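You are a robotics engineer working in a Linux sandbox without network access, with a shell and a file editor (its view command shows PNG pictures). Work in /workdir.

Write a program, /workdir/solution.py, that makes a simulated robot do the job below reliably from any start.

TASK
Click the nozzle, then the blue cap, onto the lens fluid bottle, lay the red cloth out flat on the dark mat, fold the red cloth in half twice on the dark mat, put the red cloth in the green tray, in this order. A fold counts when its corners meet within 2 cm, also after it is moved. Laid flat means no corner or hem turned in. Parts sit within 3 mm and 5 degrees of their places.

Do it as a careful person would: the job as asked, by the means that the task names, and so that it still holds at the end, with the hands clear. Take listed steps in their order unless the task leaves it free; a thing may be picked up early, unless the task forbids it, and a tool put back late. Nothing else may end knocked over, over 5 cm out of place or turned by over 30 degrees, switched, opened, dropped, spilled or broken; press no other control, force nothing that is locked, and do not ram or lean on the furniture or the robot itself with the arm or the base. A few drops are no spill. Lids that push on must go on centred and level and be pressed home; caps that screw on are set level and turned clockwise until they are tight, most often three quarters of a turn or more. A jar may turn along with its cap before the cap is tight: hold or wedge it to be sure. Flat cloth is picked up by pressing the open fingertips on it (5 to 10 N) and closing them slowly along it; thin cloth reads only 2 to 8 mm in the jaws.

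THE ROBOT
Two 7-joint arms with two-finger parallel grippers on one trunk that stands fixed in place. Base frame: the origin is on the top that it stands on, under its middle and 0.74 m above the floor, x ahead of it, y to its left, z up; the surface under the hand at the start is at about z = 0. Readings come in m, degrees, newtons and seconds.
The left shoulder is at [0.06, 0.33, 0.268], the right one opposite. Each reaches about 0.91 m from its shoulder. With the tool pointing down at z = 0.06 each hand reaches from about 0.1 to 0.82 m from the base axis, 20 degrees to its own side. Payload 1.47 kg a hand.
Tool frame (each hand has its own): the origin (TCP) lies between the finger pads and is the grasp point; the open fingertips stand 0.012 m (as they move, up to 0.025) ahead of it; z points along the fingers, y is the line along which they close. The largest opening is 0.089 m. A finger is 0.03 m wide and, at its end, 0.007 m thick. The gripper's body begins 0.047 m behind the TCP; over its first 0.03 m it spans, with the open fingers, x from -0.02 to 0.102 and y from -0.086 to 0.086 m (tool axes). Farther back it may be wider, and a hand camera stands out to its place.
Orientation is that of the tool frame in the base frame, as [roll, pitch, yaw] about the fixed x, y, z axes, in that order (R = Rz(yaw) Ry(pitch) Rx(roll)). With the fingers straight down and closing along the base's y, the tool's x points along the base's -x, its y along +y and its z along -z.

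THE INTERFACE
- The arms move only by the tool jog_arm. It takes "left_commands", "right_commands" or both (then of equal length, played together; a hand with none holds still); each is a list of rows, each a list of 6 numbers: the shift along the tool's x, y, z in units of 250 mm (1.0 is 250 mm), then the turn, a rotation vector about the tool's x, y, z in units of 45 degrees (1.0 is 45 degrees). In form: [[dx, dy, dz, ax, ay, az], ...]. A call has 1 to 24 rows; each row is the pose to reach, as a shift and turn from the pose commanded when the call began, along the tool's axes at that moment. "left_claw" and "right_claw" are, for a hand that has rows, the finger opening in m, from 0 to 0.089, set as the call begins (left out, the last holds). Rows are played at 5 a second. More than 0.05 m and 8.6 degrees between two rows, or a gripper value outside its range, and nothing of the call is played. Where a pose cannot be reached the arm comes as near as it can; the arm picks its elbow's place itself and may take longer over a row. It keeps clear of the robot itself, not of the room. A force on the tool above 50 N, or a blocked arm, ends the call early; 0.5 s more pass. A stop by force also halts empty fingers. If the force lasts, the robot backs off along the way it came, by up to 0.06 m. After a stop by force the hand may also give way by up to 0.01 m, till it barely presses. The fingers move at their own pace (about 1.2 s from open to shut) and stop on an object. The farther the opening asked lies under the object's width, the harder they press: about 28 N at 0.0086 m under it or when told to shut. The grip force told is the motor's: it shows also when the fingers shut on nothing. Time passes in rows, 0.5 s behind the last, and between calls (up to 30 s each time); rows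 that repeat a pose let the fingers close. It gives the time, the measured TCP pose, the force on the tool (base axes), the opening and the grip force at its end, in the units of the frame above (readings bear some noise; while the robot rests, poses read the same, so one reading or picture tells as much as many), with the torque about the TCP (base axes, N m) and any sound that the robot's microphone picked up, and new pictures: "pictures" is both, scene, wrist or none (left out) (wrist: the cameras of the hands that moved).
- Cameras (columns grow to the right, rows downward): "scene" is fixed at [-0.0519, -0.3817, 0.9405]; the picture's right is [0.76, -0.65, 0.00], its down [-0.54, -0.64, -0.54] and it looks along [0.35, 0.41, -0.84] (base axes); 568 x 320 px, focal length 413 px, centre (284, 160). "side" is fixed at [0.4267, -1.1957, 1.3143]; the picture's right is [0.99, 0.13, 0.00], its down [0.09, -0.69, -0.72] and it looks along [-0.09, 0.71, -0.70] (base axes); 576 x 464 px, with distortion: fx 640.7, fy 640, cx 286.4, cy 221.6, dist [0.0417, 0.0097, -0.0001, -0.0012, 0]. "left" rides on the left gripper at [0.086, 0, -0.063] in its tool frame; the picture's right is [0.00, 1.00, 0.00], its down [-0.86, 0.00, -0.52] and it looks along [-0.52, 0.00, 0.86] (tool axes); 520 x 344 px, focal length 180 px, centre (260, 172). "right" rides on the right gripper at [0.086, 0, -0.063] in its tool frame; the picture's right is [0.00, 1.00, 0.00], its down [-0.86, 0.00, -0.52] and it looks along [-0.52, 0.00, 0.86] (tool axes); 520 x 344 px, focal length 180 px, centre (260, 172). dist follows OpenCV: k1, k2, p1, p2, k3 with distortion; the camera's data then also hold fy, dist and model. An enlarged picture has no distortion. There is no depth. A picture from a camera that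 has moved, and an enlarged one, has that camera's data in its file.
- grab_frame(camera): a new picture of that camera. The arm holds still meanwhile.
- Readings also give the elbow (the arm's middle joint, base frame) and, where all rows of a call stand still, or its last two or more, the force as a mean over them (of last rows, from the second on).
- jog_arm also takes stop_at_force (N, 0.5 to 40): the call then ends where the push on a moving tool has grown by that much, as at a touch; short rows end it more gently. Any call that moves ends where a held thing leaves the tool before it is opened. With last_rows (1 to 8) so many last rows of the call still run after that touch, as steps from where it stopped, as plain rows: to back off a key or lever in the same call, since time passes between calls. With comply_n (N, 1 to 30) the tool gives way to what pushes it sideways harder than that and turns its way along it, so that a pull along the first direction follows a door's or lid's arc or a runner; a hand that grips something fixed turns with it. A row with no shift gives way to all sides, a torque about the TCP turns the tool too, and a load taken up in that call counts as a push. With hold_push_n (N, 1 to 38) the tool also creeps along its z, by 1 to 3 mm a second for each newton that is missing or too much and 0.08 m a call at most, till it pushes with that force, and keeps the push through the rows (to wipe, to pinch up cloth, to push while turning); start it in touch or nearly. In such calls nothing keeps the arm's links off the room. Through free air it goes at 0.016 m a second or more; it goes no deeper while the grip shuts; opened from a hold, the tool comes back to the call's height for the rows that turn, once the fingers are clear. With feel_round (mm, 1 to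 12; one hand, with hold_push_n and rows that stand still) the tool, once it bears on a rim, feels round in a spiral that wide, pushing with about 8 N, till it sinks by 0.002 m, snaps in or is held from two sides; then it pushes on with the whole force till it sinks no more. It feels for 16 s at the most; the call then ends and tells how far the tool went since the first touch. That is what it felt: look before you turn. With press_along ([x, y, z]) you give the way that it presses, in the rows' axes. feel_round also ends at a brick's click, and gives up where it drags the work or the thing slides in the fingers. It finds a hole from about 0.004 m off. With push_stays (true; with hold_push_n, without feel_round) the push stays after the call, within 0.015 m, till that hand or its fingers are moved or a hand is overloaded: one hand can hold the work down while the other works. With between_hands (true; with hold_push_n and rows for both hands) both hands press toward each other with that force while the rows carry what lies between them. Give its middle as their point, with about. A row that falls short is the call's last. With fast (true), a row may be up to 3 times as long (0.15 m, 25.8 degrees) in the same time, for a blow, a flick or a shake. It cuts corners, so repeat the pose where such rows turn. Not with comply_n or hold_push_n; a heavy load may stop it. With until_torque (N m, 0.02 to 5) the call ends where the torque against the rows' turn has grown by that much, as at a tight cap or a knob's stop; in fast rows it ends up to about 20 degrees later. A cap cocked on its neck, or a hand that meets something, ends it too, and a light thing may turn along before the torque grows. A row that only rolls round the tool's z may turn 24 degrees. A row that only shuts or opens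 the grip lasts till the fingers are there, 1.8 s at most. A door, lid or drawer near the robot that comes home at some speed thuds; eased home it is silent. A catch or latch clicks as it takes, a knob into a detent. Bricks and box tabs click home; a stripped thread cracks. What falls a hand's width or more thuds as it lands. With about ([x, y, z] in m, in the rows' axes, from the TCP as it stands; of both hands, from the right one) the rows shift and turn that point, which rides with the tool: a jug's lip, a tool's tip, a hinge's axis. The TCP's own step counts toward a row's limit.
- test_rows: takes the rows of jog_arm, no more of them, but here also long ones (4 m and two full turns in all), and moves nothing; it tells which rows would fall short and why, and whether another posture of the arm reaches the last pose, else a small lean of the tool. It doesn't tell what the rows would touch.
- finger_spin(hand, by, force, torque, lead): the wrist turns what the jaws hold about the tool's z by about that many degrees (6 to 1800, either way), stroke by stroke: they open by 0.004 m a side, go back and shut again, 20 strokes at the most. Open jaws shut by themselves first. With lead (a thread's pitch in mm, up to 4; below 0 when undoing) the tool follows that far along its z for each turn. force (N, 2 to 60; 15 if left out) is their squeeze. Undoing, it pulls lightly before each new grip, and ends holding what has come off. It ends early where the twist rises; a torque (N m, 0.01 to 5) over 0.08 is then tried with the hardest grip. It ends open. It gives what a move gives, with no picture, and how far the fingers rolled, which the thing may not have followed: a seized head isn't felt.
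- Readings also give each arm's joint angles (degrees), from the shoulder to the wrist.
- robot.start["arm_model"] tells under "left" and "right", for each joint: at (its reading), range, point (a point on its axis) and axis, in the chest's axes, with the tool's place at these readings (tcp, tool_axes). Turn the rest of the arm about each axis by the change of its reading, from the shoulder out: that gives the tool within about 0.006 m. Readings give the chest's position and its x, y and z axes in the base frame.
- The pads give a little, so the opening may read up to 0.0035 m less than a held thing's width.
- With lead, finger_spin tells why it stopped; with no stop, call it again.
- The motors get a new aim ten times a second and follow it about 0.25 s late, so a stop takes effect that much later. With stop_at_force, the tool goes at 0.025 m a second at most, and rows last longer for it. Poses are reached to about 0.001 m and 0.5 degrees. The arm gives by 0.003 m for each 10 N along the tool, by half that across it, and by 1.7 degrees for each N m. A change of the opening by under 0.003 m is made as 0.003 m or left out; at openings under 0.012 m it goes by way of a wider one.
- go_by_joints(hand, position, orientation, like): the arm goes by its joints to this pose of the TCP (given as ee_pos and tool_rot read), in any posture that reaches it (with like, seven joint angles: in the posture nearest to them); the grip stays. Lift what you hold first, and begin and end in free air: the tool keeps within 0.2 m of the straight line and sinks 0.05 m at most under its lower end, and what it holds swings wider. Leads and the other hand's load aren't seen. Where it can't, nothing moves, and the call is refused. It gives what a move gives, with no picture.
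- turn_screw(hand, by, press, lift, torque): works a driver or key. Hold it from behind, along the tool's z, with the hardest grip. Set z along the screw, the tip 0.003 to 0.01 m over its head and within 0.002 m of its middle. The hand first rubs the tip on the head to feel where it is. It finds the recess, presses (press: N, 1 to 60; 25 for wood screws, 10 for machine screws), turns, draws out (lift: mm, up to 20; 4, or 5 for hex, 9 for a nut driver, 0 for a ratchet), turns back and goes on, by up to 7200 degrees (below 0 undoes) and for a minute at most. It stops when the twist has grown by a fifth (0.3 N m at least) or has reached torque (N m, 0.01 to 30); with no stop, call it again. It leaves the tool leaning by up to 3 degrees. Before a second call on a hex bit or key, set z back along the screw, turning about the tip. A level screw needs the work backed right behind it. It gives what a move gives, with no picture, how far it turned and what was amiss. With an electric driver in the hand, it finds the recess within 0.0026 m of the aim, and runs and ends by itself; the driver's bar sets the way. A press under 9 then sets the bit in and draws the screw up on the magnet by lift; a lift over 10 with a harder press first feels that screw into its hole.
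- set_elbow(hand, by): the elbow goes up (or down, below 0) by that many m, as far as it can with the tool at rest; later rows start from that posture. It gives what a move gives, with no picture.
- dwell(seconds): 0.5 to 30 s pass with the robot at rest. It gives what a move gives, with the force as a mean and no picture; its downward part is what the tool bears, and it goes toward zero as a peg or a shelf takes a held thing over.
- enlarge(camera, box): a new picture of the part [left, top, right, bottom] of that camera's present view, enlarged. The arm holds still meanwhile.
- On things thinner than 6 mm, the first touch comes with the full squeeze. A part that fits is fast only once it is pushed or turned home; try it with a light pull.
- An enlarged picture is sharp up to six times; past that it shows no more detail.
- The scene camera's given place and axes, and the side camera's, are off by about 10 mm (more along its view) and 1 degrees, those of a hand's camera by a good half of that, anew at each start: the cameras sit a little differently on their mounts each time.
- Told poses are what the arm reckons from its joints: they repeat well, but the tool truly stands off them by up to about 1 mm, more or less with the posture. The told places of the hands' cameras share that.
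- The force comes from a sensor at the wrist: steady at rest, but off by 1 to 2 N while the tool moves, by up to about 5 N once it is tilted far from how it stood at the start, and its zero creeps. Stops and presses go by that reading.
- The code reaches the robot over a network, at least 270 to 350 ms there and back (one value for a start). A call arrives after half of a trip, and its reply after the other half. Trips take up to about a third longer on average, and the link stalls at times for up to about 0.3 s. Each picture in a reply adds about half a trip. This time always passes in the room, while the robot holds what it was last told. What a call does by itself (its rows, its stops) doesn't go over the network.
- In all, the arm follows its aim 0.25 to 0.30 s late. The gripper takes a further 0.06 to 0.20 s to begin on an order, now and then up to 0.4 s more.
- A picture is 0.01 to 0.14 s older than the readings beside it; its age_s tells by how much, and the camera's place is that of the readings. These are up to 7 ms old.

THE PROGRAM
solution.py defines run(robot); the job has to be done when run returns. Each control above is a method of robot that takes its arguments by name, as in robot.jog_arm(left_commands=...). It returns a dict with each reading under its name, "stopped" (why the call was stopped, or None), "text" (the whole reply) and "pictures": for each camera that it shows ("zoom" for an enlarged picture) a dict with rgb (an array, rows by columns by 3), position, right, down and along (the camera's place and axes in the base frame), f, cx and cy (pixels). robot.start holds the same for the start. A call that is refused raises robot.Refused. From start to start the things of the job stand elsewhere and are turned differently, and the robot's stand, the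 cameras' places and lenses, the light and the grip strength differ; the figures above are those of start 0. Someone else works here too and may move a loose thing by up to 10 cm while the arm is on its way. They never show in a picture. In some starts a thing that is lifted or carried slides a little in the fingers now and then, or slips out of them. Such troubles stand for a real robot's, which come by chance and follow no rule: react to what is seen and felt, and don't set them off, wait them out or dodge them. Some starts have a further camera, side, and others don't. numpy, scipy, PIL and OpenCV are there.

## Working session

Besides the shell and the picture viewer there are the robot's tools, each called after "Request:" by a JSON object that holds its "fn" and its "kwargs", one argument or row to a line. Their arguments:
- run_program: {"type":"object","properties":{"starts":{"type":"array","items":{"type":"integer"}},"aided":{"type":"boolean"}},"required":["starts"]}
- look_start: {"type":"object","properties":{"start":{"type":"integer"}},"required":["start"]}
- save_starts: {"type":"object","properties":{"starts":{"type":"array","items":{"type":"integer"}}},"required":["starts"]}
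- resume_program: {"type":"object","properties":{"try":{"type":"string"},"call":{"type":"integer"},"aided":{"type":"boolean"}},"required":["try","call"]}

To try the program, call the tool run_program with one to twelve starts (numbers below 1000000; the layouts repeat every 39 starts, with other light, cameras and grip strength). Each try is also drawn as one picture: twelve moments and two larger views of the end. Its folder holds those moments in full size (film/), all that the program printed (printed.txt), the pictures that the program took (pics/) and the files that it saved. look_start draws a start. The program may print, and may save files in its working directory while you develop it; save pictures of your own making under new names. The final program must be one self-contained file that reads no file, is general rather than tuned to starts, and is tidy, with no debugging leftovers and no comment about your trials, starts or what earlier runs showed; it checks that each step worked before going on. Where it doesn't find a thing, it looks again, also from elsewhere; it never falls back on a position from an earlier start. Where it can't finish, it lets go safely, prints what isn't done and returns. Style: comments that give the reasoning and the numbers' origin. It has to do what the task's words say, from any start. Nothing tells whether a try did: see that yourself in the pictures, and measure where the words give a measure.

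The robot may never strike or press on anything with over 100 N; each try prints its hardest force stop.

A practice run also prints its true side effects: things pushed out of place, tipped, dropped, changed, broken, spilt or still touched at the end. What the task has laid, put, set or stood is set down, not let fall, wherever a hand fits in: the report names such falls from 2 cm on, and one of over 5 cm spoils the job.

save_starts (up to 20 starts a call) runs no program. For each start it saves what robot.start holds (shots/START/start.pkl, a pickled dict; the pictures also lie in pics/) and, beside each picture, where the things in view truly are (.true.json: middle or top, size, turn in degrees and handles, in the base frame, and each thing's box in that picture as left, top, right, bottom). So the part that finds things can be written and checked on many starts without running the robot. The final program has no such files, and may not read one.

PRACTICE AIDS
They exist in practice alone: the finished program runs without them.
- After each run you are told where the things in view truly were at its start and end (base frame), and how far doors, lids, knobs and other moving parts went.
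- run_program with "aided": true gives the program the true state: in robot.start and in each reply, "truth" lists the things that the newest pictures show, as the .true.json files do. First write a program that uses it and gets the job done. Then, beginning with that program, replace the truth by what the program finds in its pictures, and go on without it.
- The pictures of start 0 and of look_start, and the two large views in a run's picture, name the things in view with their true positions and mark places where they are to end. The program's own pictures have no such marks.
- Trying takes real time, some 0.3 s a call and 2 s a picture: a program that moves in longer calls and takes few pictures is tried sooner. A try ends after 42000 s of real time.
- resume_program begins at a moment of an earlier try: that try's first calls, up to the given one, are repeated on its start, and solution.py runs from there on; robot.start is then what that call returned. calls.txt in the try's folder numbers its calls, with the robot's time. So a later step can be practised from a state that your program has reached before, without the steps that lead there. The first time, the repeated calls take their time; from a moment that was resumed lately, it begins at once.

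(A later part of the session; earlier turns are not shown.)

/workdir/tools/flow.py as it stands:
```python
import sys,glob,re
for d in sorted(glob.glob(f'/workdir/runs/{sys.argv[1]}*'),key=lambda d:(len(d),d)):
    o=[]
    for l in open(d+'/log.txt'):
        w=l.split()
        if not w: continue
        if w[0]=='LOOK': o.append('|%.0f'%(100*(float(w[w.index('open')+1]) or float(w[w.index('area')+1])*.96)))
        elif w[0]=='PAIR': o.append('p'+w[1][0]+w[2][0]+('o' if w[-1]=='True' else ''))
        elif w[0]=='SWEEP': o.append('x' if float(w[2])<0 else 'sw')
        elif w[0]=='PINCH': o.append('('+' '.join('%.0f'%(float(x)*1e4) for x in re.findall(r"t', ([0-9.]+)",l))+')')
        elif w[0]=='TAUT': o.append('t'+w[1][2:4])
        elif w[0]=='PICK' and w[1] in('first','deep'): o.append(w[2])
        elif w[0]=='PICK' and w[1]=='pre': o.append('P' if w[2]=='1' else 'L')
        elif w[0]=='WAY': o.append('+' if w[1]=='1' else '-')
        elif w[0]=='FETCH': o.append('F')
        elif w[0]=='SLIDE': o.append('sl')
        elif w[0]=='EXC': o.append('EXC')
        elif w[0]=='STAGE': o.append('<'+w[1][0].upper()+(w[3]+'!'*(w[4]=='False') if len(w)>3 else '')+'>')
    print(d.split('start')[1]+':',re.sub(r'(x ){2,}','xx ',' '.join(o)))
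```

```bash
cd /workdir && python3 tools/chk.py 044,045,046,047,048,049,050,051,059,061 strip > /tmp/strips.txt; wc -l /tmp/strips.txt; awk 'NR%8==0' /tmp/strips.txt | head -10; echo; tail -42 /tmp/strips.txt
```

```text
79 /tmp/strips.txt
061  13 s S  4 area 0.511 box 149 298 [147 145 136] [291 292 292] [2 14] [321 325]
045  14 s S  4 area 0.526 box 150 305 [148 147 148] [301 297 300] [2 5] [335 328]
045  22 s S  6 area 0.517 box 150 297 [146 145 149] [295 292 296] [2 3] [328 327]
051   2 s S  7 area 0.527 box 151 301 [147 149 149] [299 296 298] [0 5] [333 329]
044   9 s S  8 area 0.518 box 148 302 [145 145 148] [299 297 297] [2 2] [333 327]
045  12 s S 10 area 0.522 box 149 300 [148 146 148] [299 296 295] [2 2] [328 330]
044  10 s S 11 area 0.527 box 150 298 [149 148 149] [295 295 297] [2 3] [328 330]
059  20 s S 16 area 0.527 box 151 300 [148 147 147] [299 299 297] [3 3] [329 327]
051  26 s S 24 area 0.502 box 148 296 [148 142 144] [293 293 291] [3 4] [325 324]

046  14 s S  8 area 0.527 box 151 301 [148 148 148] [299 296 296] [2 3] [329 330]
061  20 s S  8 area 0.516 box 149 300 [144 147 146] [297 295 298] [3 4] [331 327]
044   9 s S  8 area 0.518 box 148 302 [145 145 148] [299 297 297] [2 2] [333 327]
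045   7 s S  8 area 0.532 box 151 305 [149 149 148] [302 299 300] [3 3] [336 329]
045   6 s S  8 area 0.531 box 151 303 [148 148 148] [297 297 300] [3 4] [333 329]
044   1 s S  8 area 0.533 box 151 303 [148 149 149] [300 297 297] [4 7] [329 328]
046  25 s S  8 area 0.526 box 151 300 [149 147 150] [299 296 299] [1 2] [330 331]
044  13 s S  9 area 0.513 box 149 298 [145 146 147] [294 292 292] [1 2] [322 329]
045  11 s S  9 area 0.514 box 149 297 [146 146 146] [295 294 293] [1 2] [322 329]
046  11 s S  9 area 0.519 box 149 304 [148 147 146] [300 295 298] [1 2] [334 327]
045  12 s S 10 area 0.522 box 149 300 [148 146 148] [299 296 295] [2 2] [328 330]
045   4 s S 10 area 0.521 box 152 301 [149 147 147] [301 292 291] [2 6] [329 325]
061  30 s S 10 area 0.518 box 152 301 [147 146 148] [300 297 293] [2 6] [329 327]
061   4 s S 10 area 0.527 box 150 304 [149 149 147] [299 295 299] [2 4] [335 327]
061  12 s S 10 area 0.525 box 151 299 [146 150 149] [298 293 294] [2 3] [328 329]
044  15 s S 10 area 0.527 box 151 304 [148 148 148] [302 297 300] [2 3] [332 333]
046  19 s S 11 area 0.527 box 151 303 [139 149 149] [300 300 297] [7 12] [325 328]
044  20 s S 11 area 0.531 box 151 304 [148 149 146] [300 299 301] [6 6] [331 328]
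044  10 s S 11 area 0.527 box 150 298 [149 148 149] [295 295 297] [2 3] [328 330]
045  19 s S 11 area 0.522 box 149 301 [147 147 147] [298 296 299] [3 3] [333 329]
051  26 s S 11 area 0.531 box 151 304 [147 148 146] [302 301 301] [2 10] [334 329]
061  29 s S 13 area 0.522 box 151 303 [147 147 147] [302 295 295] [3 7] [332 328]
059  11 s S 13 area 0.511 box 148 304 [145 143 127] [291 299 294] [11 14] [327 316]
061  21 s S 15 area 0.520 box 149 298 [148 147 148] [297 297 296] [2 3] [330 326]
046  28 s S 15 area 0.528 box 152 300 [150 151 146] [298 296 298] [2 3] [329 332]
046  26 s S 16 area 0.524 box 149 303 [149 146 148] [301 293 294] [2 2] [325 333]
059  20 s S 16 area 0.527 box 151 300 [148 147 147] [299 299 297] [3 3] [329 327]
051  18 s S 16 area 0.524 box 150 307 [142 145 145] [307 301 301] [7 9] [332 330]
051   1 s S 17 area 0.524 box 151 300 [146 149 149] [299 297 298] [3 3] [331 327]
049   2 s S 19 area 0.527 box 150 309 [146 149 139] [309 302 295] [6 11] [331 326]
051   3 s S 19 area 0.529 box 149 302 [146 148 147] [298 299 299] [2 5] [333 327]
049   4 s S 20 area 0.522 box 149 304 [146 147 146] [301 293 299] [1 4] [335 328]
051   6 s S 23 area 0.524 box 151 301 [148 146 145] [300 296 296] [2 6] [330 329]
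049   6 s S 23 area 0.532 box 150 302 [147 149 150] [301 298 300] [3 4] [330 331]
051  26 s S 24 area 0.502 box 148 296 [148 142 144] [293 293 291] [3 4] [325 324]
048  17 s S 27 area 0.534 box 153 303 [147 151 150] [302 297 294] [2 3] [332 331]
049  18 s S 27 area 0.528 box 150 309 [131 147 141] [297 302 295] [7 17] [328 325]
061  28 s S 28 area 0.525 box 154 302 [148 147 149] [295 298 295] [4 10] [327 322]
061  21 s S 34 area 0.512 box 149 299 [146 146 148] [296 294 292] [4 4] [328 319]
049   1 s S 35 area 0.536 box 164 305 [147 149 163] [291 298 298] [2 11] [330 327]
061   4 s S 35 area 0.522 box 160 307 [159 141 150] [294 299 294] [4 12] [331 326]
048   6 s S 66 area 0.520 box 151 302 [149 146 144] [298 300 292] [4 8] [329 322]
```

```bash
cd /workdir && ls runs/061_start21/v_*strip* runs/061_start28/v_*strip* runs/048_start6/v_*{strip,trial}* runs/048_start17/v_*{strip,trial}* runs/051_start6/v_*strip* runs/049_start6/v_*{strip,trial}* 2>/dev/null; cat tools/sheet.py
```

```text
runs/048_start17/v_17trial.jpg
runs/048_start17/v_18trial.jpg
runs/048_start17/v_19strip.jpg
runs/048_start17/v_27strip.jpg
runs/048_start6/v_08trial.jpg
runs/048_start6/v_09trial.jpg
runs/048_start6/v_10strip.jpg
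runs/048_start6/v_14strip.jpg
runs/048_start6/v_20strip.jpg
runs/049_start6/v_08strip.jpg
runs/049_start6/v_10strip.jpg
runs/051_start6/v_07strip.jpg
runs/051_start6/v_08strip.jpg
runs/061_start21/v_08strip.jpg
runs/061_start21/v_09strip.jpg
runs/061_start21/v_14strip.jpg
runs/061_start28/v_08strip.jpg
runs/061_start28/v_19strip.jpg
import sys,cv2,numpy as np,glob,os
def sheet(files,out,cols=3,w=520):
    ims=[]
    for f in files:
        im=cv2.imread(f) if isinstance(f,str) else f
        im=cv2.resize(im,(w,int(w*im.shape[0]/im.shape[1])),interpolation=cv2.INTER_AREA)
        if isinstance(f,str): cv2.putText(im,os.path.basename(f)[:-4],(4,14),0,0.45,(0,255,255),1)
        ims.append(im)
    rows=[]
    for i in range(0,len(ims),cols):
        r=ims[i:i+cols]; h=max(x.shape[0] for x in r)
        r=[np.pad(x,((0,h-x.shape[0]),(0,0),(0,0))) for x in r]
        while len(r)<cols: r.append(np.zeros_like(r[0]))
        rows.append(np.hstack(r))
    cv2.imwrite(out,np.vstack(rows))
if __name__=='__main__':
    cols=int(sys.argv[1]); w=int(sys.argv[2])
    sheet(sys.argv[3:],'/workdir/views/s.png',cols,w)
```

```bash
cd /workdir && python3 tools/sheet.py 4 400 runs/061_start21/v_07flat.jpg runs/061_start21/v_08strip.jpg runs/061_start28/v_07flat.jpg runs/061_start28/v_08strip.jpg runs/061_start4/v_15flat.jpg runs/061_start4/v_16strip.jpg runs/048_start6/v_08trial.jpg runs/051_start6/v_07strip.jpg
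```

```text
(no output)
```

View /workdir/views/s.png

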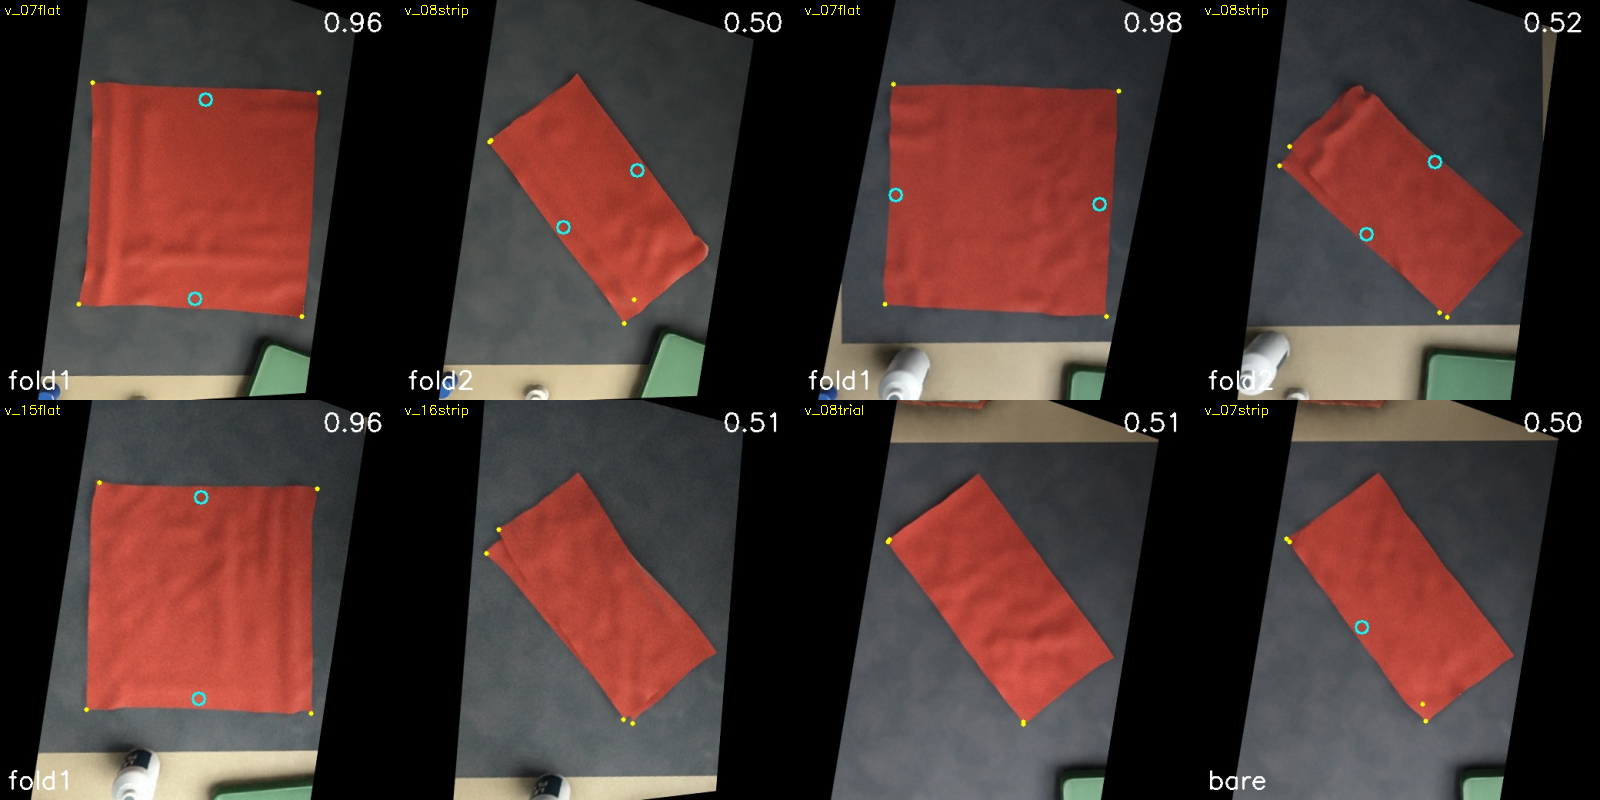

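```bash
cd /workdir && python3 tools/chk.py 037,044,045,046,047,048,049,050,051,057,058,059,060,061 packet,tray > /tmp/packets.txt; wc -l /tmp/packets.txt; awk '{s=$0; sub(/.*S */,"",s); split(s,a," "); if (a[1]<60) print}' /tmp/packets.txt
```

```text
135 /tmp/packets.txt
047  26 t S  4 area 0.262 box 148 151 [145 147 146] [149 148 147] [3 5] [206 203]
048   1 t S  5 area 0.263 box 149 150 [149 149 149] [149 148 145] [2 4] [207 203]
047  21 t S  5 area 0.266 box 149 152 [147 147 145] [150 151 149] [3 4] [207 205]
045  14 t S  7 area 0.262 box 148 152 [148 146 144] [151 149 149] [2 2] [207 206]
045   6 t S  8 area 0.265 box 150 151 [149 148 147] [150 149 149] [2 2] [208 206]
046  21 t S  9 area 0.265 box 148 153 [148 146 146] [153 149 148] [4 5] [204 204]
061  28 p S  9 area 0.265 box 149 152 [149 147 148] [150 150 150] [2 3] [208 205]
047  21 p S 10 area 0.267 box 149 153 [147 148 145] [148 152 151] [2 6] [209 204]
045  14 p S 10 area 0.265 box 149 153 [145 147 147] [151 151 149] [3 3] [209 206]
048   1 p S 10 area 0.268 box 151 153 [147 148 149] [152 151 148] [2 4] [211 204]
045   7 t S 10 area 0.260 box 149 150 [147 147 146] [150 148 144] [3 5] [202 202]
045  21 t S 11 area 0.266 box 150 153 [150 148 147] [153 149 149] [3 5] [208 204]
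051  15 t S 11 area 0.268 box 151 152 [151 151 149] [151 149 148] [2 4] [210 206]
061  12 p S 11 area 0.270 box 151 152 [150 147 148] [151 151 151] [2 5] [210 206]
061  12 p S 11 area 0.271 box 151 152 [148 148 149] [151 152 152] [2 3] [209 208]
044  17 p S 11 area 0.273 box 153 154 [149 149 149] [152 152 153] [3 3] [214 207]
061   4 p S 13 area 0.270 box 152 153 [151 148 146] [152 151 150] [2 4] [210 206]
046  25 t S 13 area 0.265 box 151 151 [149 150 146] [151 149 145] [3 3] [205 207]
045   7 p S 14 area 0.267 box 148 155 [147 147 146] [152 153 149] [3 4] [208 204]
047  19 p S 14 area 0.270 box 150 156 [148 149 146] [156 151 147] [4 5] [209 203]
044  20 p S 14 area 0.270 box 151 154 [148 148 147] [152 151 152] [2 5] [211 206]
057  10 p S 14 area 0.271 box 151 155 [150 148 146] [153 150 152] [3 6] [213 203]
061   4 p S 14 area 0.271 box 151 154 [151 148 148] [152 152 151] [2 6] [213 205]
057  10 p S 15 area 0.272 box 152 153 [151 149 152] [151 151 147] [4 6] [212 202]
037  10 p S 15 area 0.269 box 152 152 [147 148 151] [152 150 150] [2 3] [211 206]
037  10 t S 15 area 0.263 box 150 154 [147 148 144] [148 150 149] [4 7] [206 199]
047  19 p S 15 area 0.267 box 150 153 [145 149 148] [147 150 152] [4 6] [208 202]
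046  21 p S 15 area 0.265 box 149 154 [146 146 146] [151 151 151] [2 7] [209 202]
051  26 p S 16 area 0.267 box 151 153 [148 147 149] [150 150 150] [2 2] [209 207]
051  15 p S 16 area 0.273 box 153 155 [152 152 150] [151 151 149] [2 8] [213 206]
045  21 p S 17 area 0.269 box 152 153 [148 148 148] [152 150 150] [2 7] [212 202]
045   6 p S 17 area 0.269 box 151 153 [149 148 145] [150 151 151] [2 6] [211 204]
057  10 p S 17 area 0.272 box 152 155 [149 149 148] [154 152 151] [3 8] [213 202]
044  15 p S 19 area 0.266 box 151 153 [150 150 152] [146 147 146] [2 4] [207 207]
044   9 t S 19 area 0.256 box 149 151 [145 145 150] [147 147 141] [5 5] [200 201]
046  28 t S 20 area 0.271 box 149 161 [147 147 145] [161 153 151] [5 9] [204 207]
047  26 p S 20 area 0.266 box 152 153 [150 150 152] [146 147 143] [2 6] [210 202]
060  10 p S 21 area 0.272 box 151 158 [150 148 146] [157 152 152] [5 10] [210 202]
051  19 t S 21 area 0.262 box 148 150 [147 146 147] [150 149 148] [2 2] [208 203]
051  19 p S 22 area 0.271 box 152 153 [147 149 149] [153 152 151] [3 6] [211 205]
061  27 p S 22 area 0.279 box 158 160 [148 152 146] [160 153 147] [8 11] [205 209]
046  28 p S 22 area 0.269 box 151 160 [146 146 143] [155 155 152] [8 10] [197 206]
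044   9 p S 22 area 0.273 box 155 156 [150 152 155] [145 152 147] [2 13] [212 206]
051  18 p S 22 area 0.274 box 152 156 [150 149 151] [154 155 138] [5 10] [208 204]
045   3 t S 23 area 0.258 box 147 152 [145 145 146] [149 147 149] [2 5] [205 204]
048  10 t S 23 area 0.274 box 151 161 [135 148 147] [153 156 151] [4 15] [207 204]
044  17 t S 24 area 0.275 box 152 158 [146 148 148] [158 155 153] [2 8] [209 209]
051  15 p S 24 area 0.273 box 155 156 [151 153 146] [146 153 145] [5 13] [211 196]
045  22 t S 24 area 0.271 box 147 167 [138 145 137] [165 159 145] [9 12] [206 196]
049  10 t S 25 area 0.274 box 150 160 [141 147 146] [159 156 153] [3 12] [207 207]
046   7 p S 25 area 0.279 box 155 159 [151 154 144] [157 155 151] [4 13] [213 203]
048  10 p S 25 area 0.276 box 151 160 [135 148 149] [154 156 154] [3 15] [210 204]
061  28 p S 26 area 0.274 box 155 156 [151 153 153] [144 153 149] [6 13] [205 206]
049  10 p S 26 area 0.275 box 151 158 [137 149 147] [154 157 154] [9 10] [202 206]
044  27 t S 27 area 0.276 box 155 163 [130 151 153] [145 157 144] [8 19] [201 206]
049   6 p S 27 area 0.270 box 152 157 [146 150 134] [146 154 153] [4 16] [205 200]
047  23 t S 28 area 0.272 box 153 158 [152 150 146] [145 154 152] [2 14] [206 207]
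046   7 t S 28 area 0.279 box 153 165 [147 151 142] [160 159 147] [9 14] [204 204]
044  15 t S 28 area 0.269 box 150 159 [146 147 145] [159 154 149] [5 6] [207 204]
047  23 p S 28 area 0.270 box 153 156 [152 149 145] [144 153 150] [3 12] [207 205]
061  20 p S 29 area 0.284 box 154 171 [142 152 145] [169 158 150] [12 14] [206 208]
049   6 t S 29 area 0.277 box 153 162 [137 150 142] [146 158 149] [5 18] [205 202]
044  20 t S 29 area 0.275 box 153 160 [146 150 145] [158 155 150] [3 15] [206 205]
048   2 p S 29 area 0.277 box 150 166 [139 148 149] [153 156 153] [4 15] [211 207]
045   3 p S 30 area 0.265 box 150 155 [145 147 143] [148 151 150] [3 9] [205 202]
051   6 p S 30 area 0.278 box 153 164 [153 151 146] [157 155 153] [4 6] [212 210]
048   6 p S 30 area 0.272 box 149 158 [147 148 147] [152 152 154] [2 7] [208 207]
061  29 p S 30 area 0.287 box 159 163 [143 156 143] [145 160 151] [8 21] [207 206]
037   1 p S 30 area 0.281 box 153 165 [140 150 147] [154 159 149] [3 16] [212 208]
045  22 p S 30 area 0.265 box 151 157 [139 150 139] [157 154 144] [6 12] [206 195]
045  22 p S 30 area 0.268 box 154 155 [148 152 141] [150 151 150] [6 11] [210 194]
046  14 p S 30 area 0.274 box 154 164 [150 148 144] [150 154 152] [7 15] [209 203]
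044  27 p S 31 area 0.268 box 147 165 [128 147 144] [165 159 144] [9 12] [207 196]
037  15 p S 31 area 0.274 box 151 161 [147 149 147] [159 152 150] [3 12] [213 204]
047  25 p S 32 area 0.260 box 146 155 [142 145 144] [148 151 150] [3 6] [205 200]
037  20 p S 32 area 0.300 box 166 169 [138 162 150] [134 160 150] [18 21] [210 214]
049   4 p S 34 area 0.282 box 158 160 [147 151 145] [158 159 153] [7 15] [210 208]
048  18 p S 35 area 0.279 box 158 163 [151 153 151] [154 151 145] [4 12] [212 206]
047   3 p S 36 area 0.280 box 157 161 [144 155 157] [151 155 147] [6 13] [207 207]
046  26 t S 36 area 0.284 box 153 178 [139 149 136] [158 164 139] [11 18] [208 202]
049   4 t S 37 area 0.279 box 154 163 [144 149 145] [161 159 152] [4 14] [210 206]
046  14 t S 37 area 0.282 box 160 169 [135 152 142] [149 159 146] [3 24] [208 202]
061  30 p S 37 area 0.286 box 161 165 [151 156 140] [146 156 145] [4 24] [213 202]
044  13 t S 38 area 0.260 box 145 161 [140 143 128] [160 157 133] [5 19] [203 189]
049  18 p S 38 area 0.273 box 154 164 [137 150 144] [141 156 151] [4 23] [202 207]
046  26 p S 38 area 0.270 box 149 165 [147 146 140] [164 156 144] [10 13] [209 197]
044  10 p S 39 area 0.272 box 150 157 [145 150 146] [154 154 153] [4 10] [207 206]
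037  27 p S 42 area 0.283 box 162 163 [128 150 145] [162 161 137] [11 19] [203 204]
046  25 p S 42 area 0.269 box 152 153 [152 151 151] [148 150 144] [2 6] [208 208]
049   1 p S 43 area 0.277 box 154 159 [152 151 150] [159 154 147] [3 8] [211 208]
047   3 t S 44 area 0.277 box 158 166 [147 153 140] [166 152 147] [6 12] [212 204]
051  26 p S 46 area 0.260 box 150 154 [143 145 142] [149 149 147] [7 8] [197 201]
044  13 p S 47 area 0.249 box 144 152 [134 143 140] [140 148 146] [9 12] [197 189]
051  19 p S 51 area 0.289 box 160 170 [145 153 137] [141 165 142] [11 25] [207 198]
037  20 t S 53 area 0.224 box 136 171 [102 125 98] [127 169 159] [12 38] [177 180]
037   8 p S 53 area 0.291 box 157 179 [130 153 147] [151 166 153] [2 31] [217 207]
044  10 t S 53 area 0.288 box 165 169 [150 159 132] [141 158 144] [3 33] [209 208]
051   3 p S 56 area 0.293 box 160 179 [129 152 146] [153 165 152] [6 27] [218 205]
```

```bash
cd /workdir && cat > tools/trans.py <<'E'
import sys,glob,re,collections,numpy as np
R=[]; first=[]
for r in sys.argv[1].split(','):
  for d in sorted(glob.glob(f'/workdir/runs/{r}*'),key=lambda d:(len(d),d)):
    cur=None; n=0; opened=None; flat=None; tend=0; t0=None
    for l in open(d+'/log.txt'):
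        w=l.split()
        if not w: continue
        if w[0]=='LOOK':
            a=float(w[w.index('open')+1]); t=float(w[w.index('t')+1]); n+=1; tend=t; t0=t0 or t
            if cur and 'kind' in cur: cur['after']=a; R.append(cur)
            cur=dict(run=d[14:],n=n,before=a,first=flat is None)
            if opened is None and a>=0.83: opened=(n,round(t-t0))
        elif cur is None: continue
        elif w[0]=='PAIR':
            k=[w[1],w[2]]; c=[x for x in k if x.isdigit()]
            cur['kind']='cc'+('o' if w[-1]=='True' else '') if k[0][0]=='c' else ('adj' if (int(c[0])-int(c[1]))%2 else 'diag') if len(c)==2 else ('Ch' if 'h' in k else 'CN') if len(c)==1 else 'Nh' if 'h' in k else 'NN'
            cur['d']=float(w[3])
        elif w[0]=='FETCH': cur['kind']='F'
        elif w[0]=='TAUT': cur['taut']=float(w[1])
        elif w[0]=='WAY': cur['way']=int(w[1])
        elif w[0]=='STAGE' and w[1]=='flat' and flat is None: flat=(n,round(tend-t0))
    first.append((d[14:],opened,flat,round(tend-(t0 or 0))))
if __name__=='__main__':
  for lo,hi in ((0,.34),(.34,.47),(.47,.63),(.63,.8),(.8,1.1)):
    for k in ('adj','diag','Ch','CN','Nh','NN','F','cc','cco'):
        x=[r['after'] for r in R if r['kind']==k and lo<=r['before']<hi]
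        if x: print(lo,hi,k,len(x),'q',np.percentile(x,(10,25,50,75,90)).round(2),'P83 %.2f'%np.mean(np.array(x)>=.83))
  print('open looks',sorted(f[1][0] if f[1] else 99 for f in first))
  print('flat time',sorted(f[2][1] if f[2] else 10000+f[3] for f in first))
E
python3 tools/trans.py 044,045,046,047,048,049,050,051,059,061
```

```text
0 0.34 adj 2 q [0.31 0.35 0.4  0.46 0.5 ] P83 0.00
0 0.34 diag 2 q [0.4  0.4  0.4  0.41 0.41] P83 0.00
0 0.34 Ch 140 q [0.32 0.37 0.46 0.54 0.6 ] P83 0.01
0 0.34 CN 10 q [0.27 0.29 0.36 0.54 0.68] P83 0.00
0 0.34 Nh 24 q [0.26 0.27 0.3  0.36 0.42] P83 0.00
0 0.34 NN 6 q [0.28 0.3  0.31 0.4  0.48] P83 0.00
0 0.34 F 9 q [0.24 0.27 0.32 0.35 0.37] P83 0.00
0.34 0.47 adj 46 q [0.4  0.45 0.74 0.86 0.92] P83 0.37
0.34 0.47 diag 16 q [0.4  0.41 0.45 0.48 0.51] P83 0.06
0.34 0.47 Ch 42 q [0.34 0.37 0.48 0.58 0.65] P83 0.00
0.34 0.47 CN 32 q [0.37 0.43 0.5  0.7  0.8 ] P83 0.06
0.34 0.47 Nh 8 q [0.32 0.34 0.36 0.42 0.43] P83 0.00
0.34 0.47 NN 19 q [0.35 0.44 0.48 0.5  0.51] P83 0.00
0.34 0.47 F 13 q [0.27 0.32 0.34 0.35 0.36] P83 0.00
0.47 0.63 adj 86 q [0.47 0.69 0.86 0.92 0.94] P83 0.58
0.47 0.63 diag 14 q [0.44 0.46 0.48 0.63 0.87] P83 0.21
0.47 0.63 Ch 4 q [0.36 0.37 0.42 0.48 0.52] P83 0.00
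0.47 0.63 CN 32 q [0.4  0.44 0.66 0.78 0.83] P83 0.12
0.47 0.63 NN 18 q [0.46 0.48 0.52 0.6  0.64] P83 0.00
0.47 0.63 F 2 q [0.28 0.3  0.32 0.34 0.36] P83 0.00
0.63 0.8 adj 67 q [0.72 0.8  0.88 0.93 0.95] P83 0.63
0.63 0.8 Ch 5 q [0.44 0.63 0.65 0.72 0.8 ] P83 0.20
0.63 0.8 CN 24 q [0.45 0.64 0.76 0.8  0.87] P83 0.21
0.63 0.8 NN 15 q [0.49 0.64 0.72 0.77 0.81] P83 0.07
0.63 0.8 cc 5 q [0.71 0.72 0.81 0.85 0.86] P83 0.40
0.8 1.1 adj 77 q [0.76 0.81 0.89 0.94 0.95] P83 0.70
0.8 1.1 CN 20 q [0.64 0.73 0.84 0.9  0.91] P83 0.55
0.8 1.1 NN 5 q [0.65 0.66 0.75 0.77 0.87] P83 0.20
0.8 1.1 F 1 q [0.38 0.38 0.38 0.38 0.38] P83 0.00
0.8 1.1 cc 13 q [0.82 0.89 0.94 0.95 0.96] P83 0.85
0.8 1.1 cco 5 q [0.64 0.71 0.76 0.77 0.84] P83 0.20
open looks [2, 3, 3, 3, 3, 3, 3, 3, 3, 3, 3, 3, 3, 3, 3, 3, 3, 3, 3, 3, 3, 3, 3, 3, 3, 3, 3, 3, 3, 3, 3, 3, 3, 3, 3, 3, 3, 3, 3, 3, 3, 3, 3, 3, 3, 3, 3, 3, 3, 3, 3, 3, 3, 3, 4, 4, 4, 4, 4, 4, 4, 4, 4, 4, 4, 4, 4, 4, 4, 4, 4, 4, 4, 4, 4, 4, 5, 5, 5, 5, 5, 5, 5, 5, 5, 5, 6, 6, 6, 6, 7, 7, 7, 7, 8, 8, 8, 9, 9, 10, 10, 10, 11, 14, 17, 18, 20, 23, 99, 99, 99, 99, 99, 99, 99, 99, 99, 99, 99, 99]
flat time [96, 133, 135, 147, 153, 160, 161, 163, 163, 164, 166, 167, 168, 168, 168, 169, 170, 171, 172, 173, 178, 180, 187, 198, 200, 207, 209, 211, 214, 215, 219, 219, 220, 221, 227, 232, 236, 236, 236, 241, 245, 246, 248, 252, 253, 258, 262, 262, 264, 268, 278, 280, 281, 284, 284, 289, 290, 296, 301, 306, 316, 316, 318, 328, 331, 336, 338, 364, 386, 400, 409, 418, 422, 430, 432, 448, 464, 481, 491, 504, 539, 564, 584, 596, 619, 628, 633, 660, 10000, 10000, 10000, 10000, 10000, 10000, 10000, 10000, 10000, 10000, 10000, 10000, 10501, 10519, 10543, 10589, 10616, 10648, 10672, 10679, 10765, 10873, 10922, 10936, 11110, 11111, 11111, 11116, 11139, 11164, 11178, 11205]
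```

```bash
cd /workdir && python3 - <<'E'
import sys; sys.argv=['x','044,045,046,047,048,049,051,059,061']; __name__='x'; exec(open('tools/trans.py').read())
print([f for f in first if not f[2] or f[2][1]>480])
E
for r in 049 051 059; do python3 tools/flow.py $r | sed 's/<F>.*//' | awk 'length>420' | sed -E 's/\([0-9 ]+\) //g' | sed "s/^/$r /"; done
```

```text
[('044_start5', (5, 192), None, 765), ('044_start17', (8, 465), (9, 491), 699), ('044_start31', (20, 873), None, 873), ('045_start2', (7, 309), None, 648), ('045_start18', (3, 103), (16, 596), 786), ('046_start3', (3, 110), None, 543), ('046_start12', (6, 264), None, 616), ('046_start19', (4, 162), (14, 584), 740), ('046_start22', (11, 546), None, 672), ('046_start23', (4, 180), None, 589), ('046_start28', (7, 282), (15, 564), 751), ('047_start12', (17, 679), None, 679), ('047_start14', (14, 538), (17, 628), 798), ('047_start21', (9, 322), (15, 504), 734), ('047_start22', (7, 217), None, 501), ('047_start28', (7, 200), None, 519), ('048_start5', (3, 109), None, 1111), ('048_start13', (3, 116), None, 1110), ('048_start17', (3, 123), (16, 539), 1125), ('051_start3', (3, 115), (21, 660), 968), ('051_start4', (8, 346), None, 936), ('051_start9', (3, 122), None, 922), ('059_start4', (9, 385), None, 1139), ('059_start12', (10, 395), None, 1111), ('059_start13', (3, 106), None, 1116), ('059_start20', (3, 104), (15, 481), 1129), ('061_start4', (8, 406), (15, 633), 1314), ('061_start12', (5, 218), (16, 619), 1028), ('061_start22', (23, 1178), None, 1178), ('061_start23', (18, 897), None, 1164), ('061_start25', (10, 540), None, 1205)]
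059 4: |28 p3h p3h + t15 |43 p31 + t33 |45 p32 - t21 |45 F |26 p2h + t11 |36 p2h - t18 |50 pN2 + t20 |78 x sl |88 p12 + t23 |95 sw |94 sw |93 sw |94 sw |94 sw |93 p12 + t27 |92 sw |95 sw |93 sw |93 sw |90 sw |92 sw |92 p10o + t26 |80 x sl |77 x sl |77 pNN + t24 |71 p2h + t13 |65 pNN + t21 |46 F |36 pNh + t10 |33Traceback (most recent call last):
  File "/workdir/tools/flow.py", line 18, in <module>
    elif w[0]=='STAGE': o.append('<'+w[1][0].upper()+(w[3]+'!'*(w[4]=='False') if len(w)>3 else '')+'>')
                                                                ~^^^
IndexError: list index out of range
```

```bash
cd /workdir && sed -i "s/if len(w)>3 else ''/if len(w)>4 else ''/" tools/flow.py; for r in 048_start5 048_start13 051_start4 051_start9 059_start12 059_start13; do python3 tools/flow.py $r | sed -E 's/\([0-9 ]+\) //g' | sed "s/^/${r%_*} /"; done; cat tools/seq.py
```

```text
048 5: |28 p3h t17 |38 p32 t23 |83 sw |88 sw |92 sw |92 sw |93 sw |94 p01 t25 |93 x sl |96 sw |96 sw |95 sw |95 sw |94 p01o t27 |81 x sl |83 x sl |83 p2N t27 |89 x sl |94 sw |93 sw |93 sw |95 sw |93 p2No t23 |68 x sl |69 x sl |69 pNN t19 |85 x sl |90 x sl |89 x sw |90 sw |87 p23 t22 |92 sw |94 sw |95 sw |94 EXC
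048 13: |31 p3h t18 |51 p32 t23 |93 x sl |95 sw |95 sw |95 sw |95 p23o t27 |76 x sl |77 x sl |76 xx sw |74 xx sw |76 pNNo t27 |72 x sl |72 x sl |72 xx sw |72 xx sw |72 p0No t28 |78 x sl |78 x sl |78 xx sw |80 xx pNNo t25 |66 x sl |66 x sl |65 pN2 t20 |77 pNN t23 |80 pN2 t26 |91 sw |94 sw |96 x sl |96 sw |95 sw |95 sw |95 sw |95 EXC
051 4: |28 p3h p3h t15 |40 p31 t33 |45 p10 t19 |40 pN0 t17 |48 pN2 t20 |70 p12 t25 |80 x sl |86 x sl |86 pN3 t24 |87 sw |92 sw |91 sw |91 sw |92 x sl |94 sw |93 p30 t24 |89 x sl |90 x sw |90 sw |88 sw |85 sw |88 sw |89 sw |89 sw |89 sw |89 sw |93
051 9: |32 p3h t17 |55 p32 t26 |90 sw |93 sw |92 sw |92 sw |93 p01o t27 |80 x sl |80 x sl |81 sw |82 sw |84 sw |85 sw |83 sw |84 p32o t27 |81 sw |81 x sl |81 x sl |82 xx sw |80 p01 t25 |92 x sl |92 x sl |92 x sw |91 sw |89 x sw |89 sw |89 sw |89
059 12: |30 p3h + |34 p2h - t22 |58 p3N + t23 |81 sw |79 x sl |79 x sl |80 p3N + t33 |46 p3h + t13 |59 p32 + t26 |90 x sl |91 x sl xx sw |89 xx sw |93 p21o + t24 |79 x sl |81 sw |83 x sl |85 sw |78 sw |82 p03 - t27 |94 x sl |96 sw |98 x sw |99 sw |97 x sw |99 p10o + t27 |74 sw |75 sw |75 x sl |74 pNN + t24 |81 x sl |83
059 13: |31 p3h + t20 |60 p32 - t26 |93 sw |93 sw |93 sw |94 sw |95 sw |96 sw |94 p03o + t23 |83 sw |84 x sl |85 pN2 - t21 |62 pNN - t21 |61 p23 + t21 |68 p23 + t25 |82 pN2 + t24 |76 p0h + t12 |63 p0N - t23 |88 sw |87 sw |88 sw |95 sw |93 F |38 F |29 p2h + t22 |31 pNN - t16 |52 pN3 + t19 |48
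import sys,glob,cv2,os,numpy as np
# seq.py run pattern width cols [starts]: wrapped rows per start
w=int(sys.argv[3]); cols=int(sys.argv[4]); only=sys.argv[5].split(',') if len(sys.argv)>5 else None; rows=[]
for d in sorted(glob.glob(f'/workdir/runs/{sys.argv[1]}*'),key=lambda d:(len(d),d)):
    s=d.split('start')[-1]
    if only and s not in only: continue
    r=[]
    for f in sorted(sum((glob.glob(d+'/'+p) for p in sys.argv[2].split(',')),[]),key=lambda f:(os.path.basename(f)[2:4],os.path.getmtime(f)))[:int(os.environ.get('N',99))]:
        im=cv2.imread(f); im=cv2.resize(im,(w,w*im.shape[0]//im.shape[1]),interpolation=cv2.INTER_AREA)
        cv2.putText(im,s+' '+os.path.basename(f)[2:-4],(4,14),0,0.42,(0,255,255),1); r.append(im)
    for i in range(0,len(r),cols):
        q=r[i:i+cols]; h=max(x.shape[0] for x in q); rows.append(np.hstack([np.pad(x,((0,h-x.shape[0]),(0,0),(0,0))) for x in q]))
W=max(r.shape[1] for r in rows)
cv2.imwrite('/workdir/views/s.png',np.vstack([np.pad(r,((0,0),(0,W-r.shape[1]),(0,0))) for r in rows]))
```

```bash
cd /workdir && python3 tools/sheet.py 5 380 runs/048_start5/v_0{1,2,3,8}flat.jpg runs/048_start5/v_14flat.jpg runs/048_start13/v_0{1,2,3,4,7}flat.jpg runs/051_start9/v_0{1,2,3,4,7}flat.jpg runs/059_start13/v_0{1,2,3,4,9}flat.jpg
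```

```text
(no output)
```

View /workdir/views/s.png

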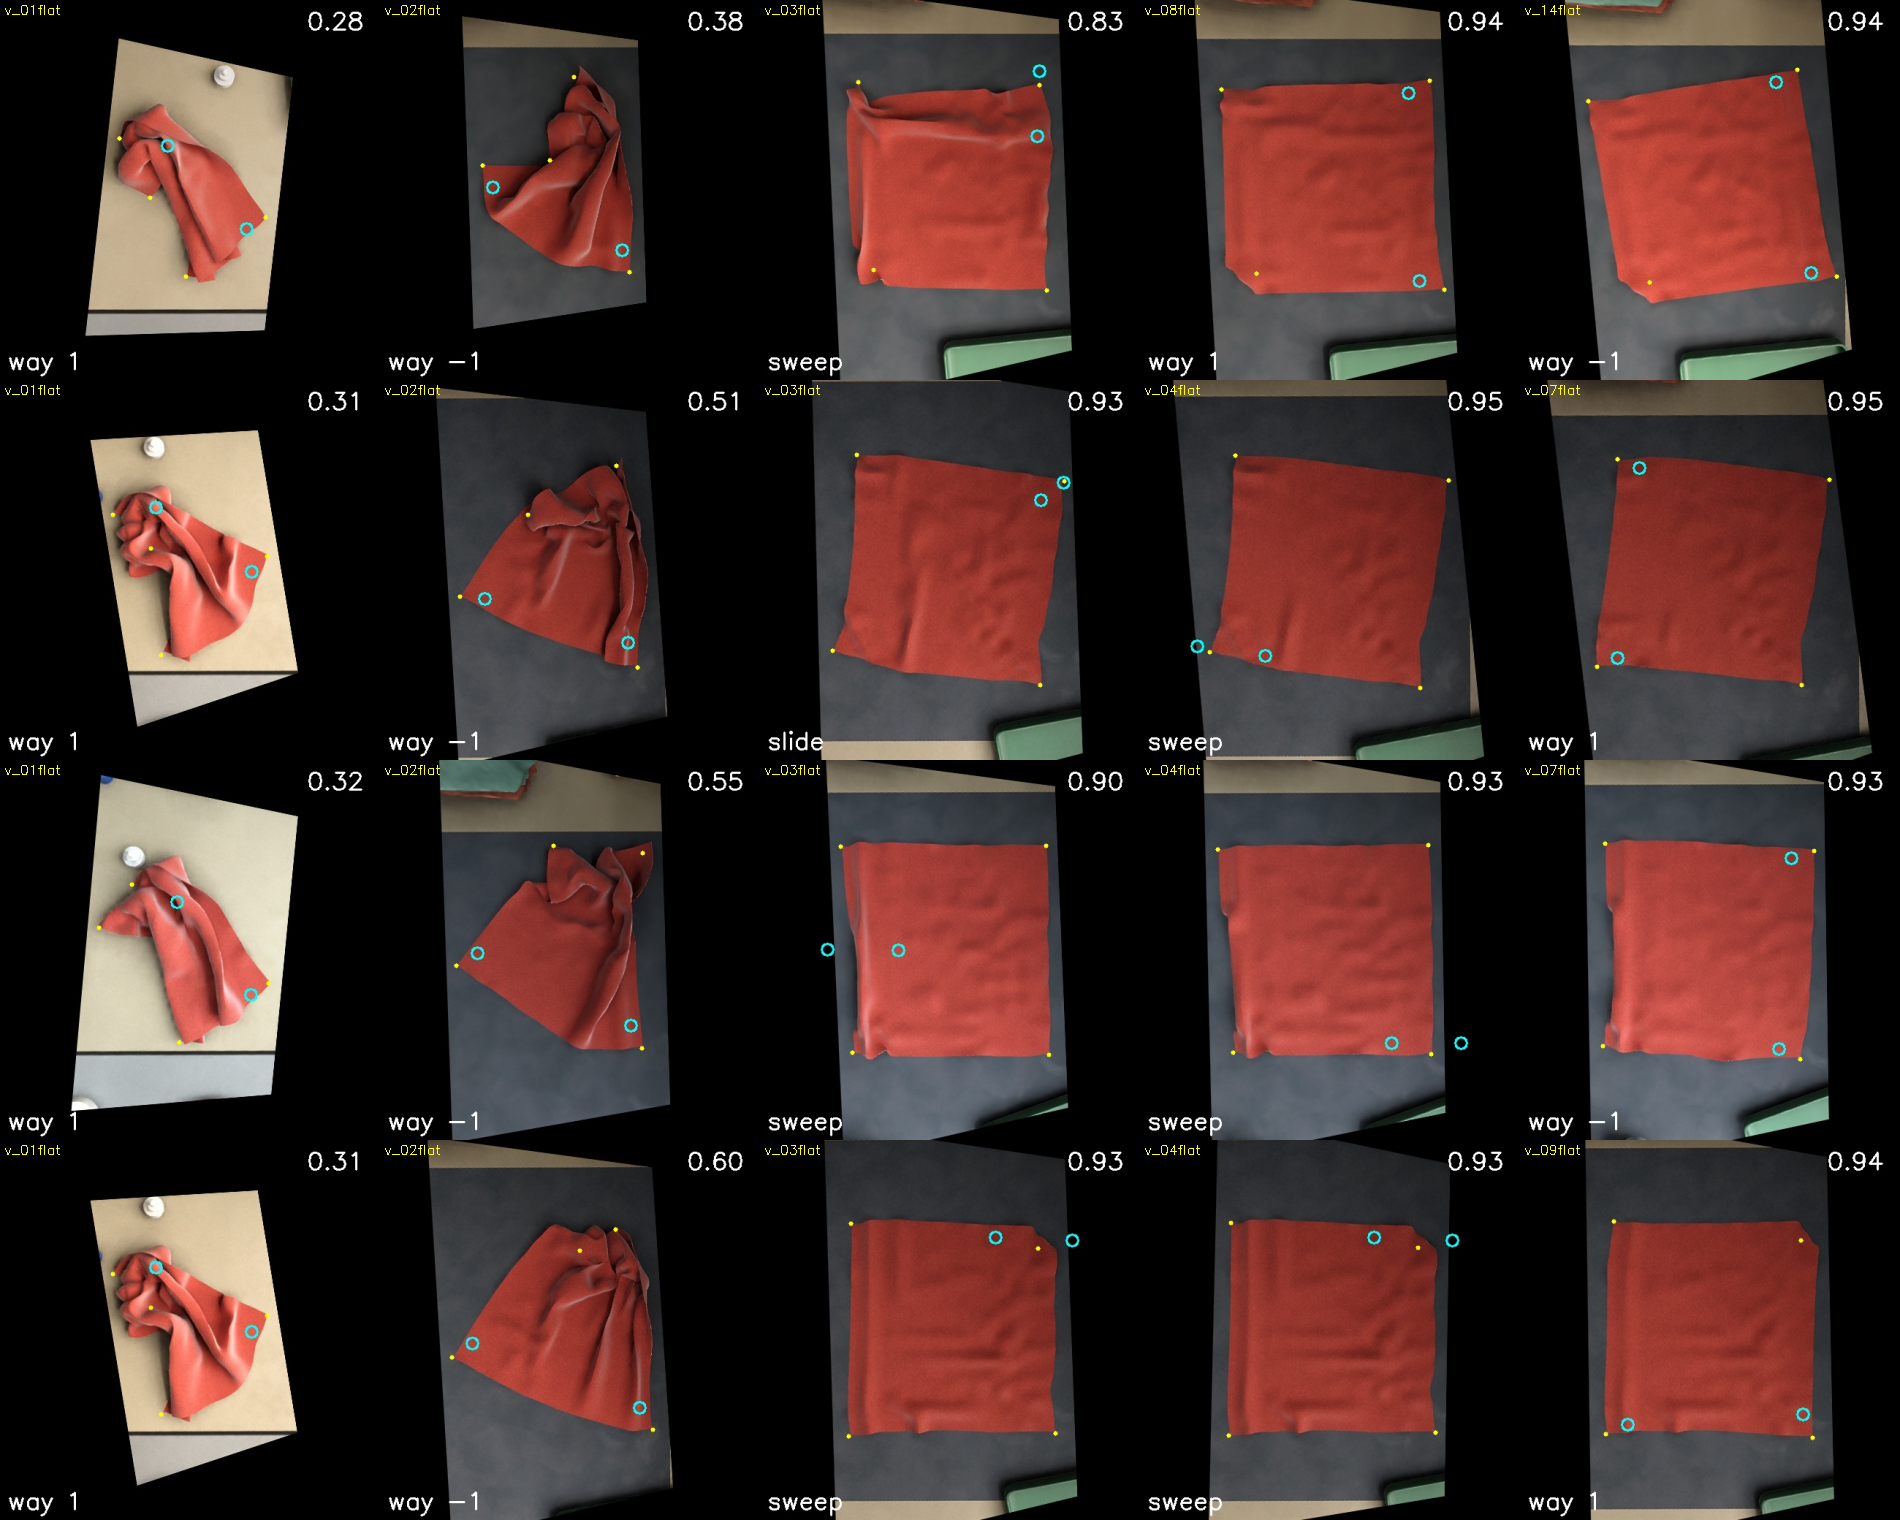

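```bash
cd /workdir && python3 - <<'E'
import sys; sys.argv=['x','044,045,046,047,048,049,051,059,061']; __name__='x'; exec(open('tools/trans.py').read())
import itertools
out=[]
for run,g in itertools.groupby(R,key=lambda r:r['run']):
    g=[r for r in g if r['first']]; s=[]
    for r in g:
        s.append('%s%s>%.0f'%(r['kind'],'%.0f'%(100*r['taut']) if 'taut' in r else '',100*r['after']))
        if r['after']>=.83: break
    if len(s)>4: out.append((int(run.split('start')[1]),run[:3],' '.join(s)))
for o in sorted(out): print(*o)
E
```

```text
1 044 Ch17>43 adj21>62 adj26>79 adj26>81 adj24>92
2 045 Ch17>54 CN28>40 adj25>59 adj19>70 adj18>72 CN22>87
4 051 Ch15>40 diag34>45 adj20>40 CN18>48 CN20>70 adj25>80 CN24>87
4 059 Ch15>43 diag34>45 adj22>45 F>26 Ch12>36 Ch19>50 CN21>78 adj24>95
4 061 Ch15>34 Ch19>48 CN27>69 adj22>71 CN25>66 CN27>79 adj24>91
12 046 Ch17>58 diag31>47 adj22>72 adj25>72 adj21>84
12 047 Ch>32 Ch16>52 adj27>78 adj27>78 adj19>73 adj22>64 adj20>79 Ch17>72 CN20>76 adj25>86
12 059 Ch>34 Ch22>58 CN23>81 CN34>46 Ch14>59 adj27>90
14 047 Ch18>38 adj21>76 adj27>78 adj19>69 CN28>60 adj27>79 adj26>92
17 044 Ch14>26 Nh>27 NN>27 Nh>27 NN>31 Nh17>72 adj28>93
20 061 adj24>52 CN22>79 cc24>71 CN25>68 adj27>91
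22 046 Ch17>45 diag34>48 adj24>48 CN22>42 CN14>43 NN24>34 CN19>52 CN26>65 adj26>65 adj22>84
22 061 Ch14>33 Ch26>38 Ch15>32 diag34>41 CN33>38 F>35 CN23>58 CN20>68 NN19>69 CN18>59 adj18>61 CN26>43 F>49 NN22>58 NN17>35 Ch18>56 CN20>58 adj21>69 NN19>72 CN22>69 adj24>82 cc24>89
23 047 Ch>32 CN19>28 Ch16>68 adj27>78 adj19>70 adj27>90
23 061 F>32 Ch13>43 adj20>60 CN25>44 CN23>56 NN20>55 F>27 Nh16>38 Ch13>63 CN23>58 Ch14>38 Ch14>58 NN20>45 F>36 Ch14>38 Ch14>72 adj23>89
25 061 Ch18>43 diag34>39 Ch18>40 adj21>41 F>35 adj17>34 Ch16>37 Ch18>75 cc30>85
28 046 Ch19>59 adj34>30 CN27>68 CN27>80 adj27>88
31 044 CN20>27 Ch21>55 adj23>75 adj24>77 CN25>34 Ch21>37 Ch14>32 Ch13>33 CN26>37 CN23>59 NN18>57 CN24>38 Ch17>50 adj24>66 adj20>80
```

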